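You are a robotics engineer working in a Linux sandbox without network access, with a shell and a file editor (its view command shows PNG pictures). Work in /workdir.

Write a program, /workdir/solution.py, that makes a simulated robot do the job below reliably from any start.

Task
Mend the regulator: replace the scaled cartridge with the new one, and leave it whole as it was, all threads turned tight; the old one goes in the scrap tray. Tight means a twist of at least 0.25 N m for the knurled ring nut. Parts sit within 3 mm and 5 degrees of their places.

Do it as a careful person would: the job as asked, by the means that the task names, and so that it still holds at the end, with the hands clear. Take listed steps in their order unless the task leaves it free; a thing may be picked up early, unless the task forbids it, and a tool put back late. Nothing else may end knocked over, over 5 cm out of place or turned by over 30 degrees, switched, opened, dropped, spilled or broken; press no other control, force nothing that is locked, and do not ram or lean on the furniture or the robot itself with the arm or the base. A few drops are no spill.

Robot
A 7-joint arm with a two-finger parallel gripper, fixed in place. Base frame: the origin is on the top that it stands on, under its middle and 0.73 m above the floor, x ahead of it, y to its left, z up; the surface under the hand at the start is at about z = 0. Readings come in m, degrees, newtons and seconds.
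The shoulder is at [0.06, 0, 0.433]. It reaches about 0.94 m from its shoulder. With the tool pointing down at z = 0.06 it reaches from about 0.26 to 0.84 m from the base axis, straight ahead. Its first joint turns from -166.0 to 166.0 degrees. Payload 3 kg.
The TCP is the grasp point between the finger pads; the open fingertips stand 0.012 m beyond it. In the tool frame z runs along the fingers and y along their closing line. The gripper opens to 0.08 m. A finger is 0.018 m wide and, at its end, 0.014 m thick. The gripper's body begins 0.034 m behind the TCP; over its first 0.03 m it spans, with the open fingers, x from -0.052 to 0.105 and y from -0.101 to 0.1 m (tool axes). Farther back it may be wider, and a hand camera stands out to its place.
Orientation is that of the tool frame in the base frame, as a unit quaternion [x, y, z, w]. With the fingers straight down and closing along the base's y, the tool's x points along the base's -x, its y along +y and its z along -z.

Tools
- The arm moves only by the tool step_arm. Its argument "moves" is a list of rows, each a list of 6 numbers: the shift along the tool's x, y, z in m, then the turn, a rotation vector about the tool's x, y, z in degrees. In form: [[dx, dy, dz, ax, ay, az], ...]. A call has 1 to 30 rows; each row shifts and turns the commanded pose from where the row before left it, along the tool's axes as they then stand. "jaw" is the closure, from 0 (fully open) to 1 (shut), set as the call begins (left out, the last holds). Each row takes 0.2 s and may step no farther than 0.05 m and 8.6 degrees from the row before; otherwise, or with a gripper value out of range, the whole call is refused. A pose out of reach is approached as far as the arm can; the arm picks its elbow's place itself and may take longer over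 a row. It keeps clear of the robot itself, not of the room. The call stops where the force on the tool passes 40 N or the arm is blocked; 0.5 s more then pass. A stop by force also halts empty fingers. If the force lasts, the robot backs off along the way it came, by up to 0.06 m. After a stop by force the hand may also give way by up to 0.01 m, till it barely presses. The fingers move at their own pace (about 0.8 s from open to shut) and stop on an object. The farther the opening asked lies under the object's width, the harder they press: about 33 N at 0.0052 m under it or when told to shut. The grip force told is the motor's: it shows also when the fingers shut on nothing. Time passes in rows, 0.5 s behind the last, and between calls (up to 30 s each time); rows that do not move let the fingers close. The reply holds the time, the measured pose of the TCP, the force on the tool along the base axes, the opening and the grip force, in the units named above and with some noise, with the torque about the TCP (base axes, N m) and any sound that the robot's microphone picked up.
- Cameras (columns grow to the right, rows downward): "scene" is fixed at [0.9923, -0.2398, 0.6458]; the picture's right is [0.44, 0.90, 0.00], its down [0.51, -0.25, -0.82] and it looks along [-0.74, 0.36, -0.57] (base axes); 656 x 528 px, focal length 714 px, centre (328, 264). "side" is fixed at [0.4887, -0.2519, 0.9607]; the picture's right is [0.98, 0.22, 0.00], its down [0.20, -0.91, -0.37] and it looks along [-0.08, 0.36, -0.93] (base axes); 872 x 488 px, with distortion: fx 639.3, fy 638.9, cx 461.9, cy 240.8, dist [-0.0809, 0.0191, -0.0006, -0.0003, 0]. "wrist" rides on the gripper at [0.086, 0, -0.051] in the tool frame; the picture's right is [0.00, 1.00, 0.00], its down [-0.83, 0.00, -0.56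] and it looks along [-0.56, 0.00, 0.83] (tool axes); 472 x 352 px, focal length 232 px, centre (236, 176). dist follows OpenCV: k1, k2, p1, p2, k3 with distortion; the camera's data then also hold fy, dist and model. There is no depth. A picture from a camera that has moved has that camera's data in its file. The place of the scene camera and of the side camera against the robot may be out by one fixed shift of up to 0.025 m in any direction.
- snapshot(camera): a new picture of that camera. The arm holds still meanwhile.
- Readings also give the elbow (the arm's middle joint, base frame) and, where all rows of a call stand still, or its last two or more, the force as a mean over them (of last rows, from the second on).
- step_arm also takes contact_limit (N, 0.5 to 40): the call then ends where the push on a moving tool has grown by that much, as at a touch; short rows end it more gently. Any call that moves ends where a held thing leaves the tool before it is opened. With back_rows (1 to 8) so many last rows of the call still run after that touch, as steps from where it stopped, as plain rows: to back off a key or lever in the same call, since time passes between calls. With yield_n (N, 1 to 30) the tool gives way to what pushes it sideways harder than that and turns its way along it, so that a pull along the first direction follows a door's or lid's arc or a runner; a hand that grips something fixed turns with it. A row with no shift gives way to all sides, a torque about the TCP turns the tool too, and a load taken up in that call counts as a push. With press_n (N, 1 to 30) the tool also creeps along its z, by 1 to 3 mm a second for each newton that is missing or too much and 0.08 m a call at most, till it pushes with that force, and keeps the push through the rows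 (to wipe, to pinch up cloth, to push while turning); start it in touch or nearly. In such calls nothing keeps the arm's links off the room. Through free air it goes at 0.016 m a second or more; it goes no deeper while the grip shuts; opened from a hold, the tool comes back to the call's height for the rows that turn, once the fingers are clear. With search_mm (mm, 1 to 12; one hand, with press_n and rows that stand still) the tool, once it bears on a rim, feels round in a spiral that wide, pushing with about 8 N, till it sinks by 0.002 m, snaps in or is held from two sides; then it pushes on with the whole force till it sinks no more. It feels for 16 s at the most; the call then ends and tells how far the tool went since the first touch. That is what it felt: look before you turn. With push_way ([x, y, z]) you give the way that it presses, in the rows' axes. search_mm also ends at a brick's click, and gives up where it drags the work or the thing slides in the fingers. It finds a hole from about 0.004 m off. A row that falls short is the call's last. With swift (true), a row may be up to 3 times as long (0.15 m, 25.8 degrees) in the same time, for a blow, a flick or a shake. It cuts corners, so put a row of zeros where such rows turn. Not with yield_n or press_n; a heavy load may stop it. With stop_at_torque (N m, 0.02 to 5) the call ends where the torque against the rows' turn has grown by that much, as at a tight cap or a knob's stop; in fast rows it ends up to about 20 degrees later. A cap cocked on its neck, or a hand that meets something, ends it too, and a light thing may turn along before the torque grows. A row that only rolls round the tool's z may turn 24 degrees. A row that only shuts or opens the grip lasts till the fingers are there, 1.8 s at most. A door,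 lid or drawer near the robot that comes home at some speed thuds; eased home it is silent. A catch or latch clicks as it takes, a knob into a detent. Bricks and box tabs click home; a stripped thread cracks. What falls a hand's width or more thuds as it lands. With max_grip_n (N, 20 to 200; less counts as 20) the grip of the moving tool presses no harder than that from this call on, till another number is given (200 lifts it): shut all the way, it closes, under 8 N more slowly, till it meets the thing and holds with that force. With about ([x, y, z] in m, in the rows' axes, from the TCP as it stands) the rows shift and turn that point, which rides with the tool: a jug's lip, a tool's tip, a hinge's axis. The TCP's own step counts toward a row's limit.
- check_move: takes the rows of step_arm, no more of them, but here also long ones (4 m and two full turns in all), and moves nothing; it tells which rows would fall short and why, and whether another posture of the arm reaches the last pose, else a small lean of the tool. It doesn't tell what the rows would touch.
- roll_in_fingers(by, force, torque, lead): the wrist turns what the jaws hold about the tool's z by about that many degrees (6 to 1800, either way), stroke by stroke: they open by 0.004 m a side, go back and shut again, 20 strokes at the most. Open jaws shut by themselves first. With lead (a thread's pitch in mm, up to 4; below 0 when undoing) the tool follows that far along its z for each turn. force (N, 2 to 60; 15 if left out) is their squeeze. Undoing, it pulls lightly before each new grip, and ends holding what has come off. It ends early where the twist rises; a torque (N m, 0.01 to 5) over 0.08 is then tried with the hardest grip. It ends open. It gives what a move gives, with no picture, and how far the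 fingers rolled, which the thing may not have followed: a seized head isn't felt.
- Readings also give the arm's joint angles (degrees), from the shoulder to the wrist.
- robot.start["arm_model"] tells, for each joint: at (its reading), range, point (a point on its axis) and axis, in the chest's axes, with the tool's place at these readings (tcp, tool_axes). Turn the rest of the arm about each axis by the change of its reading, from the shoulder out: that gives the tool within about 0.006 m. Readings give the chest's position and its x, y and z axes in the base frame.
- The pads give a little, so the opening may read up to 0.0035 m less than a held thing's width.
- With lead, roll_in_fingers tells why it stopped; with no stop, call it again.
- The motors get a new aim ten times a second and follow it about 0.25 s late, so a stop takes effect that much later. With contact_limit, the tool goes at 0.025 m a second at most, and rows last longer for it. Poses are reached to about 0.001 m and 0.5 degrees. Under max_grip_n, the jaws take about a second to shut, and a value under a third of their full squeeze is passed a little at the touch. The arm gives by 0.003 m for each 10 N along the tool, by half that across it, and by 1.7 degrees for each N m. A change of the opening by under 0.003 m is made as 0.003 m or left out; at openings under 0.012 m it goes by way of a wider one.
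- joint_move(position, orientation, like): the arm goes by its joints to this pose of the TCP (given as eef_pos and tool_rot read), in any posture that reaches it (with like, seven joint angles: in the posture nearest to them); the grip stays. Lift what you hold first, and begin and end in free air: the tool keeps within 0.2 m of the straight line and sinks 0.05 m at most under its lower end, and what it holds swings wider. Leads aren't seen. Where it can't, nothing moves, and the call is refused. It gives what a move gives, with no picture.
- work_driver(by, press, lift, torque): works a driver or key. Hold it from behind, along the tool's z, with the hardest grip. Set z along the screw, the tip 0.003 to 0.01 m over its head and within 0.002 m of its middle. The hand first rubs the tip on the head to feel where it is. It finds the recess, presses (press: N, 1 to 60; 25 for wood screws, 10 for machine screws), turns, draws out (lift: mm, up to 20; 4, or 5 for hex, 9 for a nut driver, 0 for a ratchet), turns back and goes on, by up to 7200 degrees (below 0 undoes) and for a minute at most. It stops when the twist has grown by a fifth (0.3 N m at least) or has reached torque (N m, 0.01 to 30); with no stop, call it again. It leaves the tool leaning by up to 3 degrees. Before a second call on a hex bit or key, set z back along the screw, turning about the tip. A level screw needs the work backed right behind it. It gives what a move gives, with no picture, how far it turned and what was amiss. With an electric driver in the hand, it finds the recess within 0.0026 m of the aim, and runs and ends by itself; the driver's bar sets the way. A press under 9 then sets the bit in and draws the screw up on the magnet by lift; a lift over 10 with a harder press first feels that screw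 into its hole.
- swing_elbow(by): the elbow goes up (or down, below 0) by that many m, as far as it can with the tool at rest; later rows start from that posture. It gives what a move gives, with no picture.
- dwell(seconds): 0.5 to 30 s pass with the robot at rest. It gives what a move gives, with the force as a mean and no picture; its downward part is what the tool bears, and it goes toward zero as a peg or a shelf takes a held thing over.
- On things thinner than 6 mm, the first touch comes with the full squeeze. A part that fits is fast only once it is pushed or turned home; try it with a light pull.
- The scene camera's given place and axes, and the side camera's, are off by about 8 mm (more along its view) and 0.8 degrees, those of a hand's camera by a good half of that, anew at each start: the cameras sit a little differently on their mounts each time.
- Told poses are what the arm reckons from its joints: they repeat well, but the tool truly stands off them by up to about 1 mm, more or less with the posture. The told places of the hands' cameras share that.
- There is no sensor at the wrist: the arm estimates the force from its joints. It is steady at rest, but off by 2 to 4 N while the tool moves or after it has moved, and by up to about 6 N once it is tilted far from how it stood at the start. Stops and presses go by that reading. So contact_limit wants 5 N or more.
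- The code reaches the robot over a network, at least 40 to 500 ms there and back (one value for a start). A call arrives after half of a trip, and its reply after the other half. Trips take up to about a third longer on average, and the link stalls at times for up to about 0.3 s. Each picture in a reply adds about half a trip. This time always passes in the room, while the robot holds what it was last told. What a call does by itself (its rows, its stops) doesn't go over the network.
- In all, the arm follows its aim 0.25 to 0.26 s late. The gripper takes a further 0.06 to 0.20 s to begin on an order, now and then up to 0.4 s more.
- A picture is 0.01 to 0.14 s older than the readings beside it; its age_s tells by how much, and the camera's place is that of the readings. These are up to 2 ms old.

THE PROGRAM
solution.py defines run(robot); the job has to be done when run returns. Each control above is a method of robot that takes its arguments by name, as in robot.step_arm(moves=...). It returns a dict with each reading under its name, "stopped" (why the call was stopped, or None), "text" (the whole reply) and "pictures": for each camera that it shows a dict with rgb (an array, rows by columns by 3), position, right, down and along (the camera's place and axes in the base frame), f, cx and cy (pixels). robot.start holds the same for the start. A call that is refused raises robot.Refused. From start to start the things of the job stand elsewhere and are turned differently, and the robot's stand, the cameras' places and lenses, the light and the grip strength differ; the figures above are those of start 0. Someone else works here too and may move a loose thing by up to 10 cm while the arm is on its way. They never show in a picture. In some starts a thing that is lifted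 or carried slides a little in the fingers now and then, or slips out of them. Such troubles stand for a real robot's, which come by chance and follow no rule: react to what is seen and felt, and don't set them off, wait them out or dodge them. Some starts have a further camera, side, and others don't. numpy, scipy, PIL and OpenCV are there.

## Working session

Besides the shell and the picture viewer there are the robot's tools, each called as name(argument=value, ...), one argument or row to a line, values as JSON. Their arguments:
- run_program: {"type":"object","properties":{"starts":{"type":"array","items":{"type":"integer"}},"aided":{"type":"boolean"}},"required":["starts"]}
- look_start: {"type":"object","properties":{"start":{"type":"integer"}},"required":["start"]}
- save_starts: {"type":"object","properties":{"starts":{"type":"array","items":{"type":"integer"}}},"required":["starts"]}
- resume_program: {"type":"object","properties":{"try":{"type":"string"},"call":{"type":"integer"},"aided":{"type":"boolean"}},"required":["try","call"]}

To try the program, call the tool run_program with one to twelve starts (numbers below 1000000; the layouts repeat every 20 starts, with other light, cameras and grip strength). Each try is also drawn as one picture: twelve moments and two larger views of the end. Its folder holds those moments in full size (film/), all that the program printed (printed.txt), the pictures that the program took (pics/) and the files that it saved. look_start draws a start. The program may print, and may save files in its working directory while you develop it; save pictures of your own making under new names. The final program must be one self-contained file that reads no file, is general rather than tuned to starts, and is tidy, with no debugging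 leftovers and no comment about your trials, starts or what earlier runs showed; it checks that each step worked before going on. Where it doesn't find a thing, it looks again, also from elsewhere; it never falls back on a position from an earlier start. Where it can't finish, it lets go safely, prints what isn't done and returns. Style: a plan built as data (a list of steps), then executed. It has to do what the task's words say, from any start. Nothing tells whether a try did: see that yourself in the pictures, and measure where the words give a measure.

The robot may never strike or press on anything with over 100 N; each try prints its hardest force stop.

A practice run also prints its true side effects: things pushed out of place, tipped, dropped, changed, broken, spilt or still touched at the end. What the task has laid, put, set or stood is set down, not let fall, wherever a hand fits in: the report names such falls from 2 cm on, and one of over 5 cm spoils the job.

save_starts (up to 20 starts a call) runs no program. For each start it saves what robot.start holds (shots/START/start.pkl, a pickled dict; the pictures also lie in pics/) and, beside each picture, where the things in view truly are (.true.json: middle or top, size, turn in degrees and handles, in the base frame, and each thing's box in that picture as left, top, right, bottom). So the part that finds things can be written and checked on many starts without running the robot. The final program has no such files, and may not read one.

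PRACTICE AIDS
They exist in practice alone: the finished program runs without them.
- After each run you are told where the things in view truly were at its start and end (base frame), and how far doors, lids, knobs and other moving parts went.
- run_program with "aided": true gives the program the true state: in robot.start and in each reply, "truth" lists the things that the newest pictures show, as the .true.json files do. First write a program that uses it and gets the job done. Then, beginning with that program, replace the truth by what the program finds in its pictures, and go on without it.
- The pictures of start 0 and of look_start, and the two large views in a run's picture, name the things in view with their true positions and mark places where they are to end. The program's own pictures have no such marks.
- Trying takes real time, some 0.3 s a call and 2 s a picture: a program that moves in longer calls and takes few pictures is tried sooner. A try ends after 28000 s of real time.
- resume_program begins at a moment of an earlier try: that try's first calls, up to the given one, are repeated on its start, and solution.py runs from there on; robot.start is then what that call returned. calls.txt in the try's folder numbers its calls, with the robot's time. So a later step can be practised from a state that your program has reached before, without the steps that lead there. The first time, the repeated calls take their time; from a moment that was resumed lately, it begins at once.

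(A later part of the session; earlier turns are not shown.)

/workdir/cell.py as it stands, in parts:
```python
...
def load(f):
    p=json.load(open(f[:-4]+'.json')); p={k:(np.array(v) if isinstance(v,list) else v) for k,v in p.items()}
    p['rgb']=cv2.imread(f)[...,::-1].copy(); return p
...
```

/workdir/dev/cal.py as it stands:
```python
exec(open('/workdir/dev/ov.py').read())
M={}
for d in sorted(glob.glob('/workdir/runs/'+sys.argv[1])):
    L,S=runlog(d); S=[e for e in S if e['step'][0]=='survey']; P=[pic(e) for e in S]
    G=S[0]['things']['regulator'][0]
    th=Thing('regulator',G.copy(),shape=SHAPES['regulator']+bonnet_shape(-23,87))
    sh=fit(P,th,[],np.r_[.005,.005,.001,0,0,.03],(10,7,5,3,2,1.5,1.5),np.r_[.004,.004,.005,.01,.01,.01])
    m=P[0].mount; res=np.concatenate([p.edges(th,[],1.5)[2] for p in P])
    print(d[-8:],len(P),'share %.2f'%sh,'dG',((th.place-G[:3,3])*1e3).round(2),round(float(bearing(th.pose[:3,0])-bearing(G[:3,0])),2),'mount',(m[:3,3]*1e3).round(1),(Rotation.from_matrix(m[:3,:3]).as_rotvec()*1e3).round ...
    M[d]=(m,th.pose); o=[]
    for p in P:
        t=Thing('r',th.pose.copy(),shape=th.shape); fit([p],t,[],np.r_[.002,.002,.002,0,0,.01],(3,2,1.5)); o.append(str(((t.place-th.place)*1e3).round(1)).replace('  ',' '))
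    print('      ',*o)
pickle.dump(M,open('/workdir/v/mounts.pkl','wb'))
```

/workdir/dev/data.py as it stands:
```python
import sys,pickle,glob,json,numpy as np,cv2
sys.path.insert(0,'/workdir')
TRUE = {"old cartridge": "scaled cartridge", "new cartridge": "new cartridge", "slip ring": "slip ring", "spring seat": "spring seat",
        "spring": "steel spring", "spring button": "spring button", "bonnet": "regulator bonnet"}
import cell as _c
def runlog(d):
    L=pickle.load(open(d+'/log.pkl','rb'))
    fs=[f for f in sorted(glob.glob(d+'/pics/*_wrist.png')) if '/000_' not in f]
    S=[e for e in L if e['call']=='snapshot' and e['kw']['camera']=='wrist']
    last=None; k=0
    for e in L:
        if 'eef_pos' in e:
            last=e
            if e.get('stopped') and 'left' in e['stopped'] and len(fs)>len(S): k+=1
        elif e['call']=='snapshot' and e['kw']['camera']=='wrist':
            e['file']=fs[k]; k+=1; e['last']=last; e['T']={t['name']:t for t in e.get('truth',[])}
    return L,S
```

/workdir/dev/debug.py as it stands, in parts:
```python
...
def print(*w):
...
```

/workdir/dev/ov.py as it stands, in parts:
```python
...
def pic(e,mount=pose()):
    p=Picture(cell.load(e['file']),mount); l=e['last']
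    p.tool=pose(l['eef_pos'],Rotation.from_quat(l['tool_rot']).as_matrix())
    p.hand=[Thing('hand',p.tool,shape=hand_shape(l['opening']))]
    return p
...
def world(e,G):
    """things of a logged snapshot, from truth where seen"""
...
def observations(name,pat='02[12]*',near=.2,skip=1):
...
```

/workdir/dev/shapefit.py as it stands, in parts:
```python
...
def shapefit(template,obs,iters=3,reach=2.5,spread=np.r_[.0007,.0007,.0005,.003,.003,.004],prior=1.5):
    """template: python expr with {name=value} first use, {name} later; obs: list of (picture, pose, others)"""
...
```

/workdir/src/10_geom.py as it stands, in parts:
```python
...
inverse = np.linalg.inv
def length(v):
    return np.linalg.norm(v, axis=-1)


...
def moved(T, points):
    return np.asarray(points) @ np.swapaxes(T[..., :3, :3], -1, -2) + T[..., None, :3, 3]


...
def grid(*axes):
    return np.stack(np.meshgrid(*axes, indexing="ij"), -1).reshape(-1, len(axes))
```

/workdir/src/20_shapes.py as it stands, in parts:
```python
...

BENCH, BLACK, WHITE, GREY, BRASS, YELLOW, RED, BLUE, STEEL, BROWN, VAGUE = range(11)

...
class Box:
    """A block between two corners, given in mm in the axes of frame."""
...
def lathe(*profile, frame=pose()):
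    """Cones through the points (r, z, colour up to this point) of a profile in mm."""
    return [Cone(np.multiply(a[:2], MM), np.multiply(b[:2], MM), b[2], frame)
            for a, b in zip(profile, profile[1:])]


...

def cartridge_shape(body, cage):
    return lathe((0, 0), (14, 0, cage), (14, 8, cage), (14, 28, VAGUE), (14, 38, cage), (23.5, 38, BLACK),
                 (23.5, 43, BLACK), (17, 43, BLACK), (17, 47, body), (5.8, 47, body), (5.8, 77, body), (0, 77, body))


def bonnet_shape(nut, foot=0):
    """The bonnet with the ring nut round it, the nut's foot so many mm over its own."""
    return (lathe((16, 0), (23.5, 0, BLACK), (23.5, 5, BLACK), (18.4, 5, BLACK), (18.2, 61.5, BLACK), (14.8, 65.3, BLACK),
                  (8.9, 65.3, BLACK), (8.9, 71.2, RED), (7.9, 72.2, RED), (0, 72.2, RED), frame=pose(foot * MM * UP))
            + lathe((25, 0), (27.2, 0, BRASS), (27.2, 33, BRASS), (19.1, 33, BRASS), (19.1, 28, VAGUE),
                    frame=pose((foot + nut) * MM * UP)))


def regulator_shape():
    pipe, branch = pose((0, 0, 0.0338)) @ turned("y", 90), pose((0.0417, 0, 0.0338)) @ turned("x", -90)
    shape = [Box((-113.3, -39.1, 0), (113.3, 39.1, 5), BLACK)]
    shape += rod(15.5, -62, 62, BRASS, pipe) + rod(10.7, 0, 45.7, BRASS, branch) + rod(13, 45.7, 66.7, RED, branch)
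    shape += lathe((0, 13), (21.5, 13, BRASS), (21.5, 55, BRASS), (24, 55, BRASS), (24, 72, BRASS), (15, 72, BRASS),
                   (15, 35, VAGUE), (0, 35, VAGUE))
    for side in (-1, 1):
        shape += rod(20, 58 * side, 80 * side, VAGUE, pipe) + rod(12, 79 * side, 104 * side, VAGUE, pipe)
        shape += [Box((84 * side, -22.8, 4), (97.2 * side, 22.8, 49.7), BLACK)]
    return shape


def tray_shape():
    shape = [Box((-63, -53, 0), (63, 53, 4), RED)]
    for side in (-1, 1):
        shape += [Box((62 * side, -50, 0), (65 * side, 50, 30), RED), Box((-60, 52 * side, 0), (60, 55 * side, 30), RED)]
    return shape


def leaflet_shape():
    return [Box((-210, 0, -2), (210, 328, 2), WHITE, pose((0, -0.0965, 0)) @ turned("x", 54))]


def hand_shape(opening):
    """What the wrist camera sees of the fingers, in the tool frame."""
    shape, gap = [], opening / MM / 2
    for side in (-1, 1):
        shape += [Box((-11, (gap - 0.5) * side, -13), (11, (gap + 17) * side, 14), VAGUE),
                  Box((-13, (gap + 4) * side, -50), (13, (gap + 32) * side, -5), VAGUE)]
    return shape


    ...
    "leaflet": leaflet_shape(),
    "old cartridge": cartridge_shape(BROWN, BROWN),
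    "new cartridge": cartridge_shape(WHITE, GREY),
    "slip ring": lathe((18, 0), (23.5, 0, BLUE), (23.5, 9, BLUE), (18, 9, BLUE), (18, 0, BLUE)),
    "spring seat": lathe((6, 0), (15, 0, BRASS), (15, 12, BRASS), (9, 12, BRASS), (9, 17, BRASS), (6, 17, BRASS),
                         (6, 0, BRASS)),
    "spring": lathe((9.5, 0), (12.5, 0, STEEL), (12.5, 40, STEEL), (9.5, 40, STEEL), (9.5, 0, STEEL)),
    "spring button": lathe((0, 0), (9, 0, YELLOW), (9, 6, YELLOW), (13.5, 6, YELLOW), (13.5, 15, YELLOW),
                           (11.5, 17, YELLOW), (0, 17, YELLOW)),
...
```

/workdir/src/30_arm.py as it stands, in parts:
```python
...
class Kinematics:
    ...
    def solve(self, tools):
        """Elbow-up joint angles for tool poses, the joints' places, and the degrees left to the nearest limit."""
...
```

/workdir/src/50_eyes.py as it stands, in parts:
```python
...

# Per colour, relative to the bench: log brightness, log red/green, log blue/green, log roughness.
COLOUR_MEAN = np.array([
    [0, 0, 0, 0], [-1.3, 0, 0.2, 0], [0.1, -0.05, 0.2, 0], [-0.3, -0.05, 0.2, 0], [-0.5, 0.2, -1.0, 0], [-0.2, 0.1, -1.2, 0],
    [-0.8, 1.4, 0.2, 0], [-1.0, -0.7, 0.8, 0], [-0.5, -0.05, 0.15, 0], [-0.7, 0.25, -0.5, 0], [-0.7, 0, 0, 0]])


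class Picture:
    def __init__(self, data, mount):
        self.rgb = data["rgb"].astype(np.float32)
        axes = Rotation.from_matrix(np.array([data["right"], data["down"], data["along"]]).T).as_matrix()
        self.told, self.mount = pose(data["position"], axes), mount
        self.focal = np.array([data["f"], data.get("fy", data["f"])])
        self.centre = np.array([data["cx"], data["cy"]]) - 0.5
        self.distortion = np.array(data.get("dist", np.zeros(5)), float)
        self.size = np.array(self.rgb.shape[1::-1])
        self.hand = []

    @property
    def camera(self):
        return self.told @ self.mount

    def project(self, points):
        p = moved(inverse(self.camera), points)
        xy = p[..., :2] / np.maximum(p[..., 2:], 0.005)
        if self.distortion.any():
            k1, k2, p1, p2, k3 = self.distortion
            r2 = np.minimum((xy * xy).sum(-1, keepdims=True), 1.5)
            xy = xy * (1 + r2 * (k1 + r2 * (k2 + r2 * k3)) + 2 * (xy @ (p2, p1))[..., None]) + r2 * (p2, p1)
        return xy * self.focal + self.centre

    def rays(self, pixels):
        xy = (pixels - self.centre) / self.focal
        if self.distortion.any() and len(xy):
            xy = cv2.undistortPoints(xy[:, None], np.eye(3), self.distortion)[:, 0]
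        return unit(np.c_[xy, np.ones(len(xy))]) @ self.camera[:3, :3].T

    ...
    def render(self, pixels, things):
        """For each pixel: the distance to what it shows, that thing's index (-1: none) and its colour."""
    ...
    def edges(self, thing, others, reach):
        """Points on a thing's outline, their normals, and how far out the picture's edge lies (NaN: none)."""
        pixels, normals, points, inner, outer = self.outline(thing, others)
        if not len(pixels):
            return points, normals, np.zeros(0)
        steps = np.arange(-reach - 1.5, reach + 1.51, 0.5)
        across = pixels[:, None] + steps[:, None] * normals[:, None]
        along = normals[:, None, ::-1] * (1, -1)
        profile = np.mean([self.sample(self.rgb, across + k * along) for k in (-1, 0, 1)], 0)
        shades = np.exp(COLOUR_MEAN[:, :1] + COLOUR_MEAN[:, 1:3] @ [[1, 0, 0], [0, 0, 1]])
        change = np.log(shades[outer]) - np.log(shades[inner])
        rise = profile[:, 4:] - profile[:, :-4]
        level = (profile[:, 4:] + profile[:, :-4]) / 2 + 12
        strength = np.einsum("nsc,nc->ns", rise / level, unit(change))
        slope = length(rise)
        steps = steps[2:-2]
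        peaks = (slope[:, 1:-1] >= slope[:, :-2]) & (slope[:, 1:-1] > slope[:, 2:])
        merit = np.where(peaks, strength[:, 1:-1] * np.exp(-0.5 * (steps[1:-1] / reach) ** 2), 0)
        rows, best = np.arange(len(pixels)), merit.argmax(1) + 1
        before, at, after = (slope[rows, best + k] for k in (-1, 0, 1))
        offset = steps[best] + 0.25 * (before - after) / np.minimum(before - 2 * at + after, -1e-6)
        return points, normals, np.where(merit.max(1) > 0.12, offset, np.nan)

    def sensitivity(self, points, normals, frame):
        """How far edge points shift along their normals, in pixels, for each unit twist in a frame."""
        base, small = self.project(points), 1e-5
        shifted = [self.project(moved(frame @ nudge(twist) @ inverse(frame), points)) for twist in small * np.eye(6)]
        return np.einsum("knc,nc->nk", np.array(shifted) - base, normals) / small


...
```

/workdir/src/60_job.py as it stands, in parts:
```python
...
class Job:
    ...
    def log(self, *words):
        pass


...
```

View /workdir/v/a.jpg

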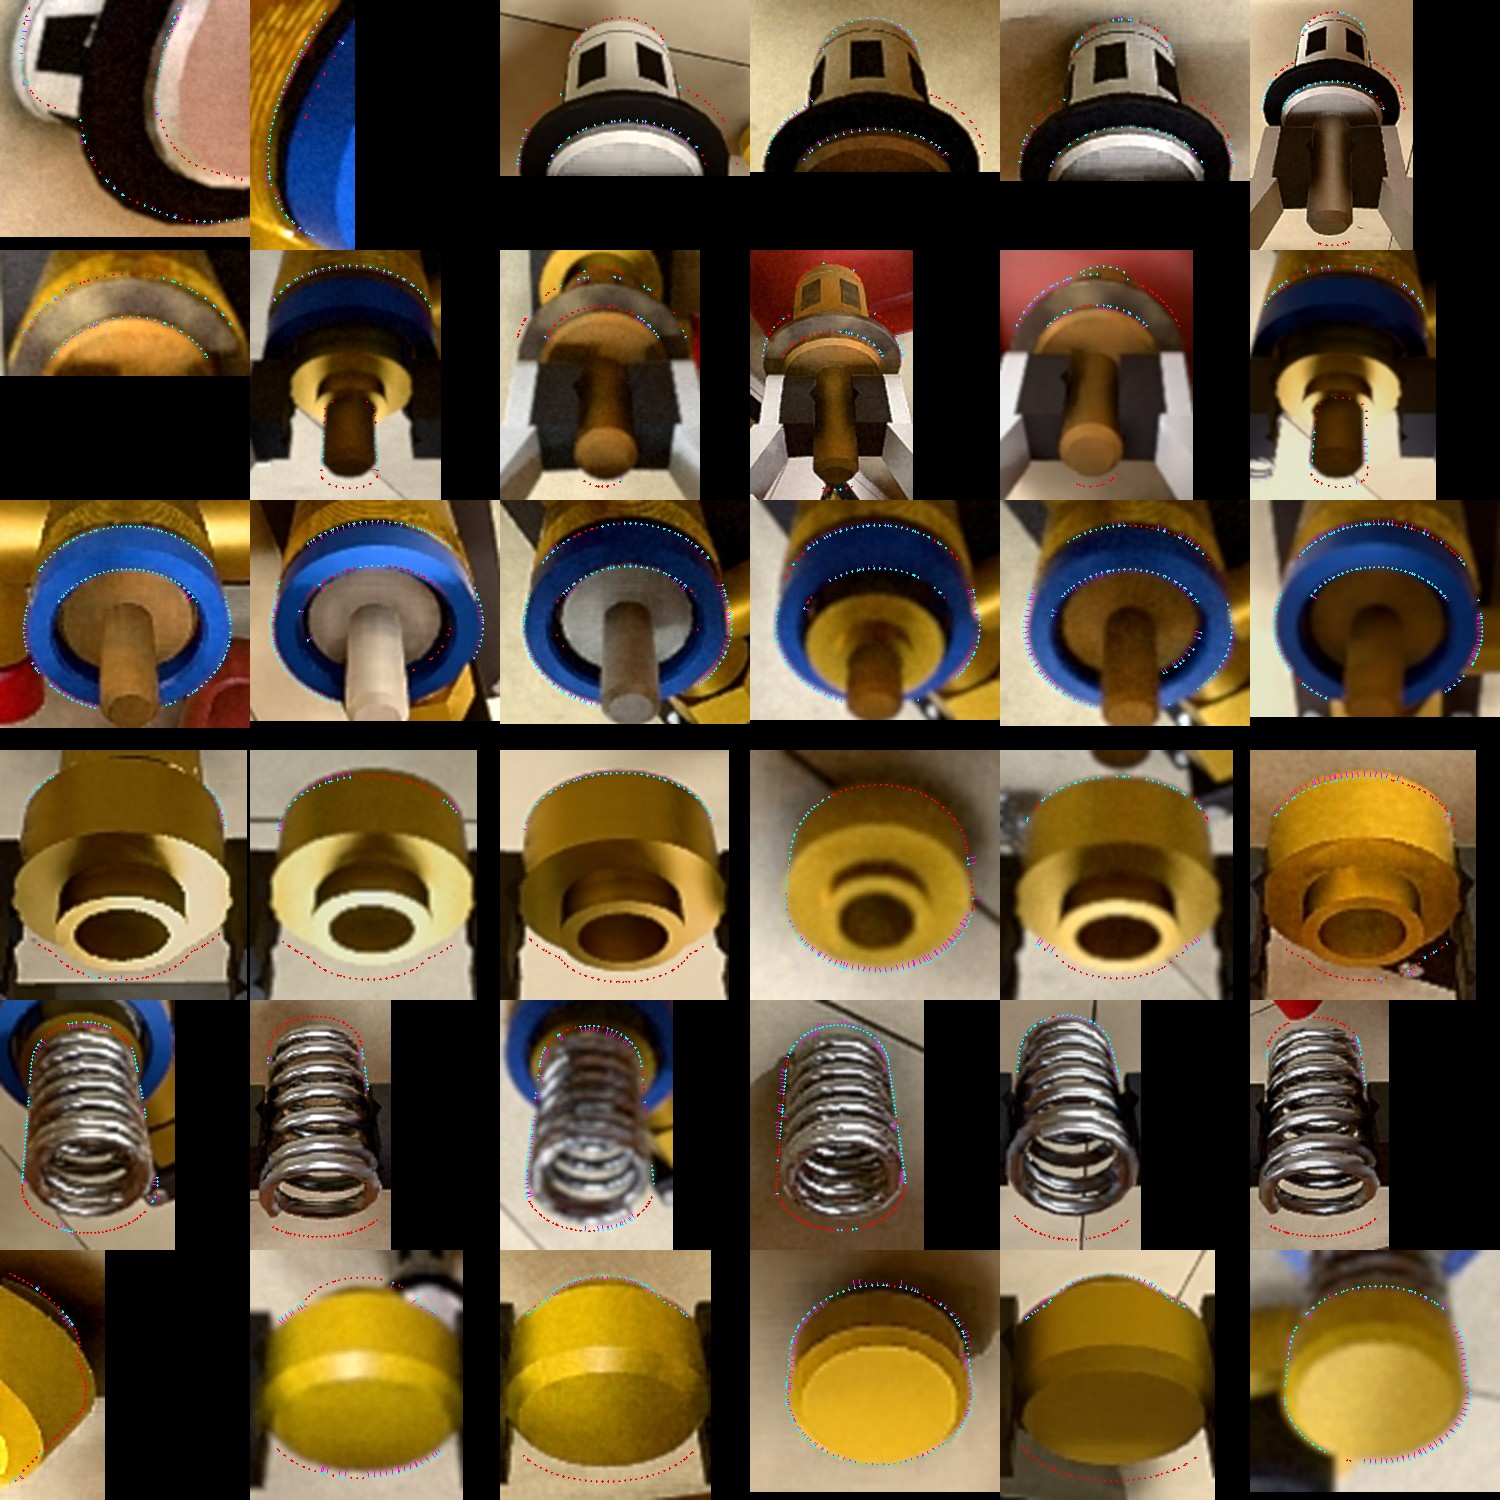

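```bash
cd /workdir && python3 - <<'EOF'
s=open('src/20_shapes.py').read()
s=s.replace("BENCH, BLACK, WHITE, GREY, BRASS, YELLOW, RED, BLUE, STEEL, BROWN, VAGUE = range(11)","BENCH, BLACK, WHITE, GREY, BRASS, YELLOW, RED, RUST, BLUE, STEEL, BROWN, VAGUE = range(12)")
i=s.index('def cartridge_shape'); j=s.index('def bonnet_shape')
s=s[:i]+'''def cartridge_shape(body, flange):
    return lathe((0, 0), (13.5, 0, body), (13.5, 9, body), (13.5, 24, VAGUE), (13.5, 39, body), (23, 39, flange),
                 (23, 42, flange), (16, 42, flange), (16, 46, body), (5.7, 46, body), (5.7, 75, body), (0, 75, body))


'''+s[j:]
s=s.replace("cartridge_shape(BROWN, BROWN)","cartridge_shape(BROWN, GREY)").replace("cartridge_shape(WHITE, GREY)","cartridge_shape(WHITE, BLACK)")
i=s.index('def tray_shape'); j=s.index('def leaflet_shape'); s=s[:i]+s[i:j].replace('RED','RUST')+s[j:]
i=s.index("        shape += [Box((-11, (gap"); j=s.index("    return shape",i)
s=s[:i]+'''        shape += [Box((-10, (gap - 0.3) * side, -12), (10, (gap + 16) * side, 13), VAGUE),
                  Box((-11, (gap + 3) * side, -50), (11, (gap + 30) * side, -4), VAGUE)]
'''+s[j:]
open('src/20_shapes.py','w').write(s)
s=open('src/50_eyes.py').read()
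s=s.replace("[-0.8, 1.4, 0.2, 0], ","[-0.8, 1.4, 0.2, 0], [-0.8, 1.0, 0, 0], ")
s=s.replace('''        self.hand = []
''','''        self.hand = []
        self.features = self.describe()

    def describe(self):
        """Each pixel's brightness and tints, relative to the bench, and its roughness."""
        red, green, blue = np.moveaxis(np.log(cv2.GaussianBlur(self.rgb, (0, 0), 0.7) + 8), -1, 0)
        light = (red + green) / 2
        ripple = cv2.GaussianBlur(np.abs(light - cv2.GaussianBlur(light, (0, 0), 2)), (0, 0), 2)
        features = np.dstack([light, red - green, blue - green, np.log(ripple + 0.02)])
        pixels = grid(*(np.arange(0, n, 8) for n in self.size))
        floor, seen = self.on_level(pixels, 0), features[pixels[:, 1], pixels[:, 0]]
        bench = seen[(length(floor) > 0.25) & (length(floor) < 0.85) & (floor[:, 0] > -0.1)]
        bench = bench if len(bench) > 50 else seen
        bench = bench[(bench[:, 0] > np.percentile(bench[:, 0], 40)) & (bench[:, 3] < np.percentile(bench[:, 3], 60))]
        return features - np.median(bench if len(bench) else seen, 0).astype(np.float32) * np.float32([1, 1, 1, 0])

    def on_level(self, pixels, height):
        origin, rays = self.camera[:3, 3], self.rays(pixels)
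        return origin + rays * ((height - origin[2]) / np.minimum(rays[:, 2:], -1e-3))
''')
open('src/50_eyes.py','w').write(s)
EOF
cat > dev/colstat.py <<'EOF'
exec(open('/workdir/dev/ov.py').read())
M=pickle.load(open('/workdir/v/mounts.pkl','rb')); F={c:[] for c in range(VAGUE)}; rs=np.random.RandomState(0)
for d in M:
    L,S=runlog(d)
    for e in S[::2]:
        W=world(e,M[d][1]); p=pic(e,M[d][0]); px=grid(np.arange(0,472,2),np.arange(0,352,2)); th=[t for t in W.values()]
        for t in th:
            if t.name in('stand','leaflet'): 
                import copy; t.shape=[copy.copy(s) for s in t.shape]
                for s in t.shape: s.colour=VAGUE
        _,o,c=p.render(px*1.,th); fl=moved(inverse(W['regulator'].pose),p.on_level(px,0))
        c[(o<0)&((np.abs(fl[:,0])>.25)|(np.abs(fl[:,1])>.2))]=VAGUE
        lab=c.reshape(236,176).astype(np.uint8); k=np.ones((3,3),np.uint8); pure=(cv2.erode(lab,k)==cv2.dilate(lab,k)).ravel()
        near=cv2.dilate(((o>=0)&(o<len(th))).reshape(236,176).astype(np.uint8),np.ones((15,15),np.uint8)).ravel()>0
        for cc in F:
            i=np.flatnonzero(pure&(c==cc)&near)
            if len(i)>15: i=rs.choice(i,60); F[cc].append(np.c_[p.features[px[i,1],px[i,0]]])
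F={c:np.vstack(v) for c,v in F.items()}; pickle.dump(F,open('/workdir/v/col.pkl','wb'))
N="BENCH BLACK WHITE GREY BRASS YELLOW RED RUST BLUE STEEL BROWN".split()
im=np.full((560,1500,3),255,np.uint8); cols=[(120,200,220),(0,0,0),(200,200,200),(90,120,120),(0,130,180),(0,230,255),(0,0,255),(60,60,150),(255,0,0),(0,180,0),(255,0,255)]
for c,v in F.items():
    m=np.median(v,0); print(N[c],len(v),m.round(2),(1.48*np.median(np.abs(v-m),0)).round(2),v.std(0).round(2))
for it in range(900):
    for c,v in F.items():
        f=v[rs.randint(len(v))]
        for x,y in ((150+f[1]*160,250-f[2]*130),(850+f[0]*120,250-f[2]*130),(1150+(f[3]+4)*120,150-f[0]*130)): cv2.circle(im,(int(x),int(y)),1,cols[c],-1)
cv2.imwrite('/workdir/v/a.jpg',im)
EOF
python3 dev/colstat.py
```

```text
BENCH 16620 [-0.2   0.01 -0.02 -3.52] [0.34 0.04 0.05 0.3 ] [0.44 0.1  0.21 0.54]
BLACK 16560 [-1.8   0.19  0.02 -2.63] [0.63 0.2  0.21 0.65] [0.61 0.19 0.28 0.62]
WHITE 7860 [-0.27 -0.02  0.09 -2.56] [0.43 0.05 0.05 0.61] [0.48 0.1  0.18 0.57]
GREY 2100 [-1.02  0.18 -0.24 -2.46] [0.39 0.1  0.17 0.42] [0.45 0.18 0.32 0.39]
BRASS 15180 [-0.67  0.26 -1.43 -2.82] [0.39 0.1  0.46 0.57] [0.46 0.13 0.48 0.54]
YELLOW 7140 [-0.18  0.17 -1.87 -3.19] [0.35 0.05 0.6  0.63] [0.34 0.07 0.61 0.5 ]
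RED 12960 [-1.43  1.9   0.21 -2.7 ] [0.43 0.61 0.31 0.51] [0.47 0.53 0.37 0.49]
RUST 8580 [-1.12  0.97 -0.32 -3.05] [0.3  0.23 0.3  0.59] [0.33 0.26 0.27 0.56]
BLUE 8340 [-1.66 -0.71  0.83 -2.22] [0.61 0.39 0.11 0.54] [0.58 0.36 0.19 0.5 ]
STEEL 7200 [-0.65  0.01  0.05 -1.76] [0.54 0.1  0.12 0.42] [0.51 0.12 0.18 0.4 ]
BROWN 3540 [-0.9   0.35 -0.94 -2.8 ] [0.45 0.11 0.38 0.49] [0.43 0.11 0.32 0.44]
```

View /workdir/v/a.jpg

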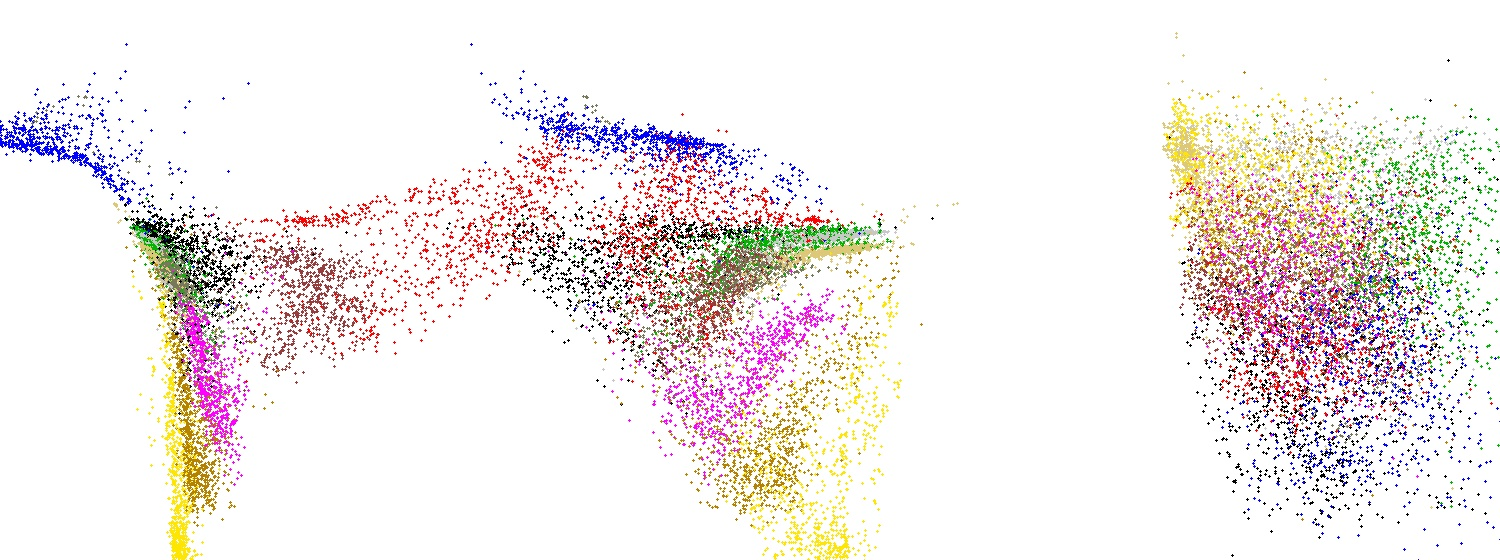

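```bash
cd /workdir && python3 - <<'EOF'
s=open('src/50_eyes.py').read()
i=s.index("        red, green, blue = np.moveaxis"); j=s.index("        pixels = grid(*(np.arange(0, n, 8)")
s=s[:i]+'''        red, green, blue = np.moveaxis(cv2.GaussianBlur(self.rgb, (0, 0), 0.7) + 10, -1, 0)
        light = np.log((red + green) / 2)
        disc = cv2.getStructuringElement(cv2.MORPH_ELLIPSE, (9, 9))
        stripes = cv2.morphologyEx(light, cv2.MORPH_CLOSE, disc) - cv2.morphologyEx(light, cv2.MORPH_OPEN, disc)
        stripes = cv2.morphologyEx(cv2.GaussianBlur(stripes, (0, 0), 1), cv2.MORPH_OPEN, disc[1:-1, 1:-1])
        features = np.dstack([light, 2 * (red - green) / (red + green), 2 * (blue - green) / (blue + green),
                              np.log(stripes + 0.05)])
'''+s[j:]
s=s.replace("(bench[:, 3] < np.percentile(bench[:, 3], 60))","(bench[:, 3] <= np.percentile(bench[:, 3], 70))")
open('src/50_eyes.py','w').write(s)
EOF
python3 dev/colstat.py > /dev/null; cat > dev/colfit.py <<'EOF'
import pickle,numpy as np
np.set_printoptions(suppress=True,linewidth=200)
F=pickle.load(open('/workdir/v/col.pkl','rb')); N="BENCH BLACK WHITE GREY BRASS YELLOW RED RUST BLUE STEEL BROWN".split(); nu=5
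def fit(v):
    w=np.ones(len(v))
    for _ in range(30):
        m=w@v/w.sum(); d=v-m; S=(d*w[:,None]).T@d/len(v); a=S[1,0]/S[0,0]; b=np.linalg.solve(S[:2,:2],S[:2,2])
        r=np.c_[d[:,0],d[:,1]-a*d[:,0],d[:,2]-d[:,:2]@b,d[:,3]]; s=np.sqrt(w@r**2/len(v)); q=((r/s)**2).sum(1); w=(nu+4)/(nu+q)
    return np.r_[m,s,a,b]
def ll(t,v):
    d=v-t[:4]; r=np.c_[d[:,0],d[:,1]-t[8]*d[:,0],d[:,2]-d[:,:2]@t[9:],d[:,3]]
    return -np.log(t[4:8]).sum()-(nu+4)/2*np.log1p(((r/t[4:8])**2).sum(1)/nu)
T=np.array([fit(v) for v in F.values()]); np.save('/workdir/v/coltab.npy',T)
for c,v in F.items():
    L=np.array([ll(t,v) for t in T]); print('%-7s'%N[c],T[c].round(2),(np.bincount(L.argmax(0),minlength=11)*100//len(v)),'vs bench',round((L[c]>L[0]).mean(),2))
EOF
python3 dev/colfit.py
```

```text
BENCH   [-0.17  0.02 -0.03 -2.86  0.27  0.03  0.03  0.13 -0.14  0.05 -1.25] [82  2  3  7  0  0  0  0  0  0  3] vs bench 0.0
BLACK   [-1.69  0.18 -0.03 -2.14  0.49  0.1   0.18  0.49 -0.22 -0.08 -0.91] [ 0 86  2  3  0  0  0  0  0  5  0] vs bench 0.99
WHITE   [-0.22 -0.01  0.08 -2.17  0.33  0.04  0.04  0.57 -0.13  0.07 -1.  ] [ 8  4 60 14  0  0  0  0  0 12  0] vs bench 0.88
GREY    [-0.98  0.18 -0.23 -1.92  0.33  0.05  0.11  0.39 -0.22 -0.12 -1.61] [ 4  6  3 76  0  0  0  0  3  1  2] vs bench 0.95
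BRASS   [-0.61  0.26 -1.07 -2.46  0.34  0.05  0.2   0.41 -0.19  0.12 -1.34] [ 1  1  0  1 69 11  0  0  0  0 13] vs bench 0.98
YELLOW  [-0.18  0.17 -1.28 -2.82  0.27  0.04  0.22  0.13 -0.13 -0.19 -3.97] [ 0  0  0  1 13 84  0  0  0  0  0] vs bench 0.99
RED     [-0.92  1.38  0.17 -2.63  0.34  0.22  0.19  0.27 -0.18  0.54  0.86] [ 0  0  0  0  0  0 84 15  0  0  0] vs bench 1.0
RUST    [-0.97  0.86 -0.3  -2.51  0.24  0.14  0.15  0.36 -0.27  0.63  0.24] [ 0  0  0  1  0  0  2 93  0  0  1] vs bench 0.99
BLUE    [-1.56 -0.67  0.77 -2.01  0.46  0.26  0.06  0.47  0.04 -0.14 -0.2 ] [ 0  4  0  0  0  0  0  0 93  1  0] vs bench 0.99
STEEL   [-0.56  0.02  0.04 -0.86  0.41  0.06  0.06  0.51 -0.16 -0.02 -1.24] [ 1  3 10 10  0  0  0  0  0 74  0] vs bench 0.98
BROWN   [-0.84  0.34 -0.79 -2.42  0.35  0.05  0.14  0.35 -0.18  0.13 -1.26] [ 0  2  0  2  4  0  0  0  0  0 89] vs bench 1.0
```

```bash
cd /workdir
cat > dev/puttab.py <<'EOF'
import numpy as np,re
T=np.load('/workdir/v/coltab.npy'); N=re.search(r'\n(BENCH, .*), VAGUE = ',open('/workdir/src/20_shapes.py').read()).group(1).lower().split(', ')
s=open('/workdir/src/50_eyes.py').read(); i=s.index('COLOURS = np.array(['); j=s.index('])\n',i)
rows=''.join('    ['+', '.join('%5.2f'%(x+0.0 if abs(x)>.005 else 0) for x in t)+'],  # %s\n'%n for t,n in zip(T,N))
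open('/workdir/src/50_eyes.py','w').write(s[:i]+'COLOURS = np.array([\n'+rows+s[j:])
EOF
python3 - <<'EOF'
s=open('src/50_eyes.py').read()
i=s.index("# Per colour, relative"); j=s.index("class Picture:")
s=s[:i]+'''# How each colour looks beside the bench. The means of its brightness, redness, blueness and stripiness; their
# spreads; how redness goes with brightness; how blueness goes with brightness and with redness.
COLOURS = np.array([
])


def colour_odds(features):
    """The log likelihood of each colour at each pixel; the last, VAGUE, stands for any of them."""
    odds = []
    for row in COLOURS.astype(np.float32):
        light, red, blue, stripes = np.moveaxis(features - row[:4], -1, 0)
        misses = (light, red - row[8] * light, blue - row[9] * light - row[10] * red, stripes)
        square = sum((miss / spread) ** 2 for miss, spread in zip(misses, row[4:8]))
        odds.append((1 + square / 5) ** -4.5 / row[4:8].prod())
    anything = np.mean(odds, 0) + 0.05
    return np.log(np.dstack([0.95 * p + 0.05 * anything for p in odds] + [anything]))


'''+s[j:]
s=s.replace("        self.features = self.describe()\n","        self.features = self.describe()\n        self.odds = colour_odds(self.features)\n")
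i=s.index("        shades = np.exp"); j=s.index("    def sensitivity")
s=s[:i]+'''        odds = self.look_up(self.odds, across, inner[:, None]) - self.look_up(self.odds, across, outer[:, None])
        inside = np.cumsum(np.tanh(odds / 3), 1)
        # A good edge is steep, with the inner colour on one side of it and the outer on the other.
        rise, steps = profile[:, 4:] - profile[:, :-4], steps[2:-2]
        slope = length(rise)
        before, after = np.pad(inside, ((0, 0), (5, 5)), "edge")[:, :-10], np.pad(inside, ((0, 0), (5, 5)), "edge")[:, 10:]
        parting = ((2 * inside - before - after) / 10)[:, 2:-2]
        strength = np.sqrt(slope / (length(profile[:, 2:-2]) + 20)) * (parting + 0.15)
        peaks = (slope[:, 1:-1] >= slope[:, :-2]) & (slope[:, 1:-1] > slope[:, 2:])
        merit = np.where(peaks, strength[:, 1:-1] * np.exp(-0.5 * (steps[1:-1] / (reach + 1)) ** 2), 0)
        rows, best = np.arange(len(pixels)), merit.argmax(1) + 1
        before, at, after = (slope[rows, best + k] for k in (-1, 0, 1))
        offset = steps[best] + 0.25 * (before - after) / np.minimum(before - 2 * at + after, -1e-6)
        return points, normals, np.where(merit.max(1) > 0.08, offset, np.nan)

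    def look_up(self, table, pixels, colours):
        column, row = np.moveaxis(np.clip(np.rint(pixels), 0, self.size - 1).astype(int), -1, 0)
        return table[row, column, colours]

'''+s[j:]
s=s.replace("np.arange(-reach - 1.5, reach + 1.51, 0.5)","np.arange(-reach - 2.5, reach + 2.51, 0.5)")
s=s.replace("merit = np.where(peaks, strength","peaks &= np.abs(steps[1:-1]) <= reach\n        merit = np.where(peaks, strength")
open('src/50_eyes.py','w').write(s)
EOF
python3 dev/puttab.py; python3 dev/cal.py '02[12]*' | grep share | cut -c1-150 | head -4
cat > /tmp/t.py <<'EOF'
exec(open('/workdir/dev/shapefit.py').read())
TP={'new cartridge':'lathe((0,{z0=0.5}),({rc=13.5},{z0},WHITE),({rc},9,WHITE),({rc},24,VAGUE),({rc},{z1=39},WHITE),({rf=23},{z1},BLACK),({rf},{z2=42},BLACK),({rd=16},{z2},BLACK),({rd},{z3=45},WHITE),({rd}-1,{z3}+1,WHITE),({rs=5.7},{z3}+1,WHITE),({rs},{z4=74},WHITE),({rs}-1,{z4}+1,WHITE),(0,{z4}+1,WHITE))',
'slip ring':'lathe(({ri=18},{z0=0}),({ro=23.3},{z0},BLUE),({ro},{z1=8.5},BLUE),({ri},{z1},BLUE),({ri},{z0},BLUE))',
'spring seat':'lathe((6,{z0=0}),({ro=14.8},{z0},BRASS),({ro},{z1=11},BRASS),({rb=8.5},{z1},BRASS),({rb},{z2=16},BRASS),(6,{z2},BRASS),(6,{z0},BRASS))',
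'spring':'lathe((9,{z0=1}),({ro=12},{z0}+0,STEEL),({ro},{z1=37},STEEL),(9,{z1},STEEL),(9,{z0},STEEL))',
'spring button':'lathe((0,{z0=0.5}),({rb=8.5},{z0},YELLOW),({rb},{z1=6},YELLOW),({ro=13.3},{z1},YELLOW),({ro},{z2=14},YELLOW),({rt=11.5},{z3=16},YELLOW),(0,{z3},YELLOW))'}
TP['old cartridge']=TP['new cartridge'].replace('WHITE','BROWN').replace('BLACK','GREY')
for n in sys.argv[1:]:
    O=observations(n,near=.2); O=O[::max(1,len(O)//60)]
    obs=[(pic(e,m),W[n].pose,[t for t in W.values() if t.name!=n and t.name not in('stand','leaflet')]) for e,m,W in O]
    for o in obs: o[0].features=None
    print(n); shapefit(TP[n],obs,4,4,np.r_[.0006,.0006,.0004,.004,.004,1e-6])
EOF
time (python3 /tmp/t.py 'new cartridge' 'slip ring' spring > /tmp/a & python3 /tmp/t.py 'old cartridge' 'spring seat' 'spring button' > /tmp/b; wait); cat /tmp/a /tmp/b | grep -v 'mad [0-9.]* $'
```

```text
1_start0 7 share 0.92 dG [-0.25  0.26  0.69] 0.11 mount [-1.4  0.7 -5. ] [10.8  2.6  6. ] res -0.03 0.29
2_start1 7 share 0.94 dG [-0.33 -0.16 -0.41] -0.04 mount [ 2.5 -0.1 -2.1] [ 1.2 -1.5  3.4] res 0.04 0.26
_start10 7 share 0.91 dG [1.7  0.08 0.05] -0.11 mount [-3.7  0.2  8.9] [7.2 1.7 0.8] res 0.05 0.28
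2_start2 7 share 0.94 dG [ 0.85 -0.45  0.14] 0.07 mount [-4.3  1.3 11.1] [  1.2 -15.3   4.3] res 0.06 0.25
new cartridge
72 pics, found 0.88 mad 0.253 z0=0.8 rc=14.6 z1=39.5 rf=22.8 z2=42.1 rd=16.5 z3=45.8 rs=6.1 z4=74.3
   pose drift mm/mrad rms [0.45 0.44 0.18 0.89 0.9  0.  ] mean [ 0.06 -0.02  0.03 -0.17  0.08  0.  ]
slip ring
old cartridge
99 pics, found 0.88 mad 0.316 z0=0.6 rc=14.5 z1=39.1 rf=23.0 z2=41.9 rd=16.1 z3=45.5 rs=5.8 z4=74.3
   pose drift mm/mrad rms [0.5  0.48 0.23 0.76 0.8  0.  ] mean [-0.05  0.13  0.01 -0.14 -0.03  0.  ]
spring seat
86 pics, found 0.84 mad 0.166 z0=-0.3 ro=14.8 z1=11.3 rb=8.6 z2=16.2
   pose drift mm/mrad rms [0.44 0.48 0.27 0.31 0.27 0.  ] mean [ 0.04  0.01  0.01  0.05 -0.08  0.  ]
spring button
64 pics, found 0.98 mad 0.185 z0=0.7 rb=8.6 z1=5.6 ro=13.2 z2=14.2 rt=11.2 z3=15.8
   pose drift mm/mrad rms [0.71 0.74 0.37 0.65 0.65 0.  ] mean [ 0.33 -0.06 -0.05 -0.22  0.15  0.  ]
real	6m2.538s
user	7m53.321s
sys	0m31.230s
```

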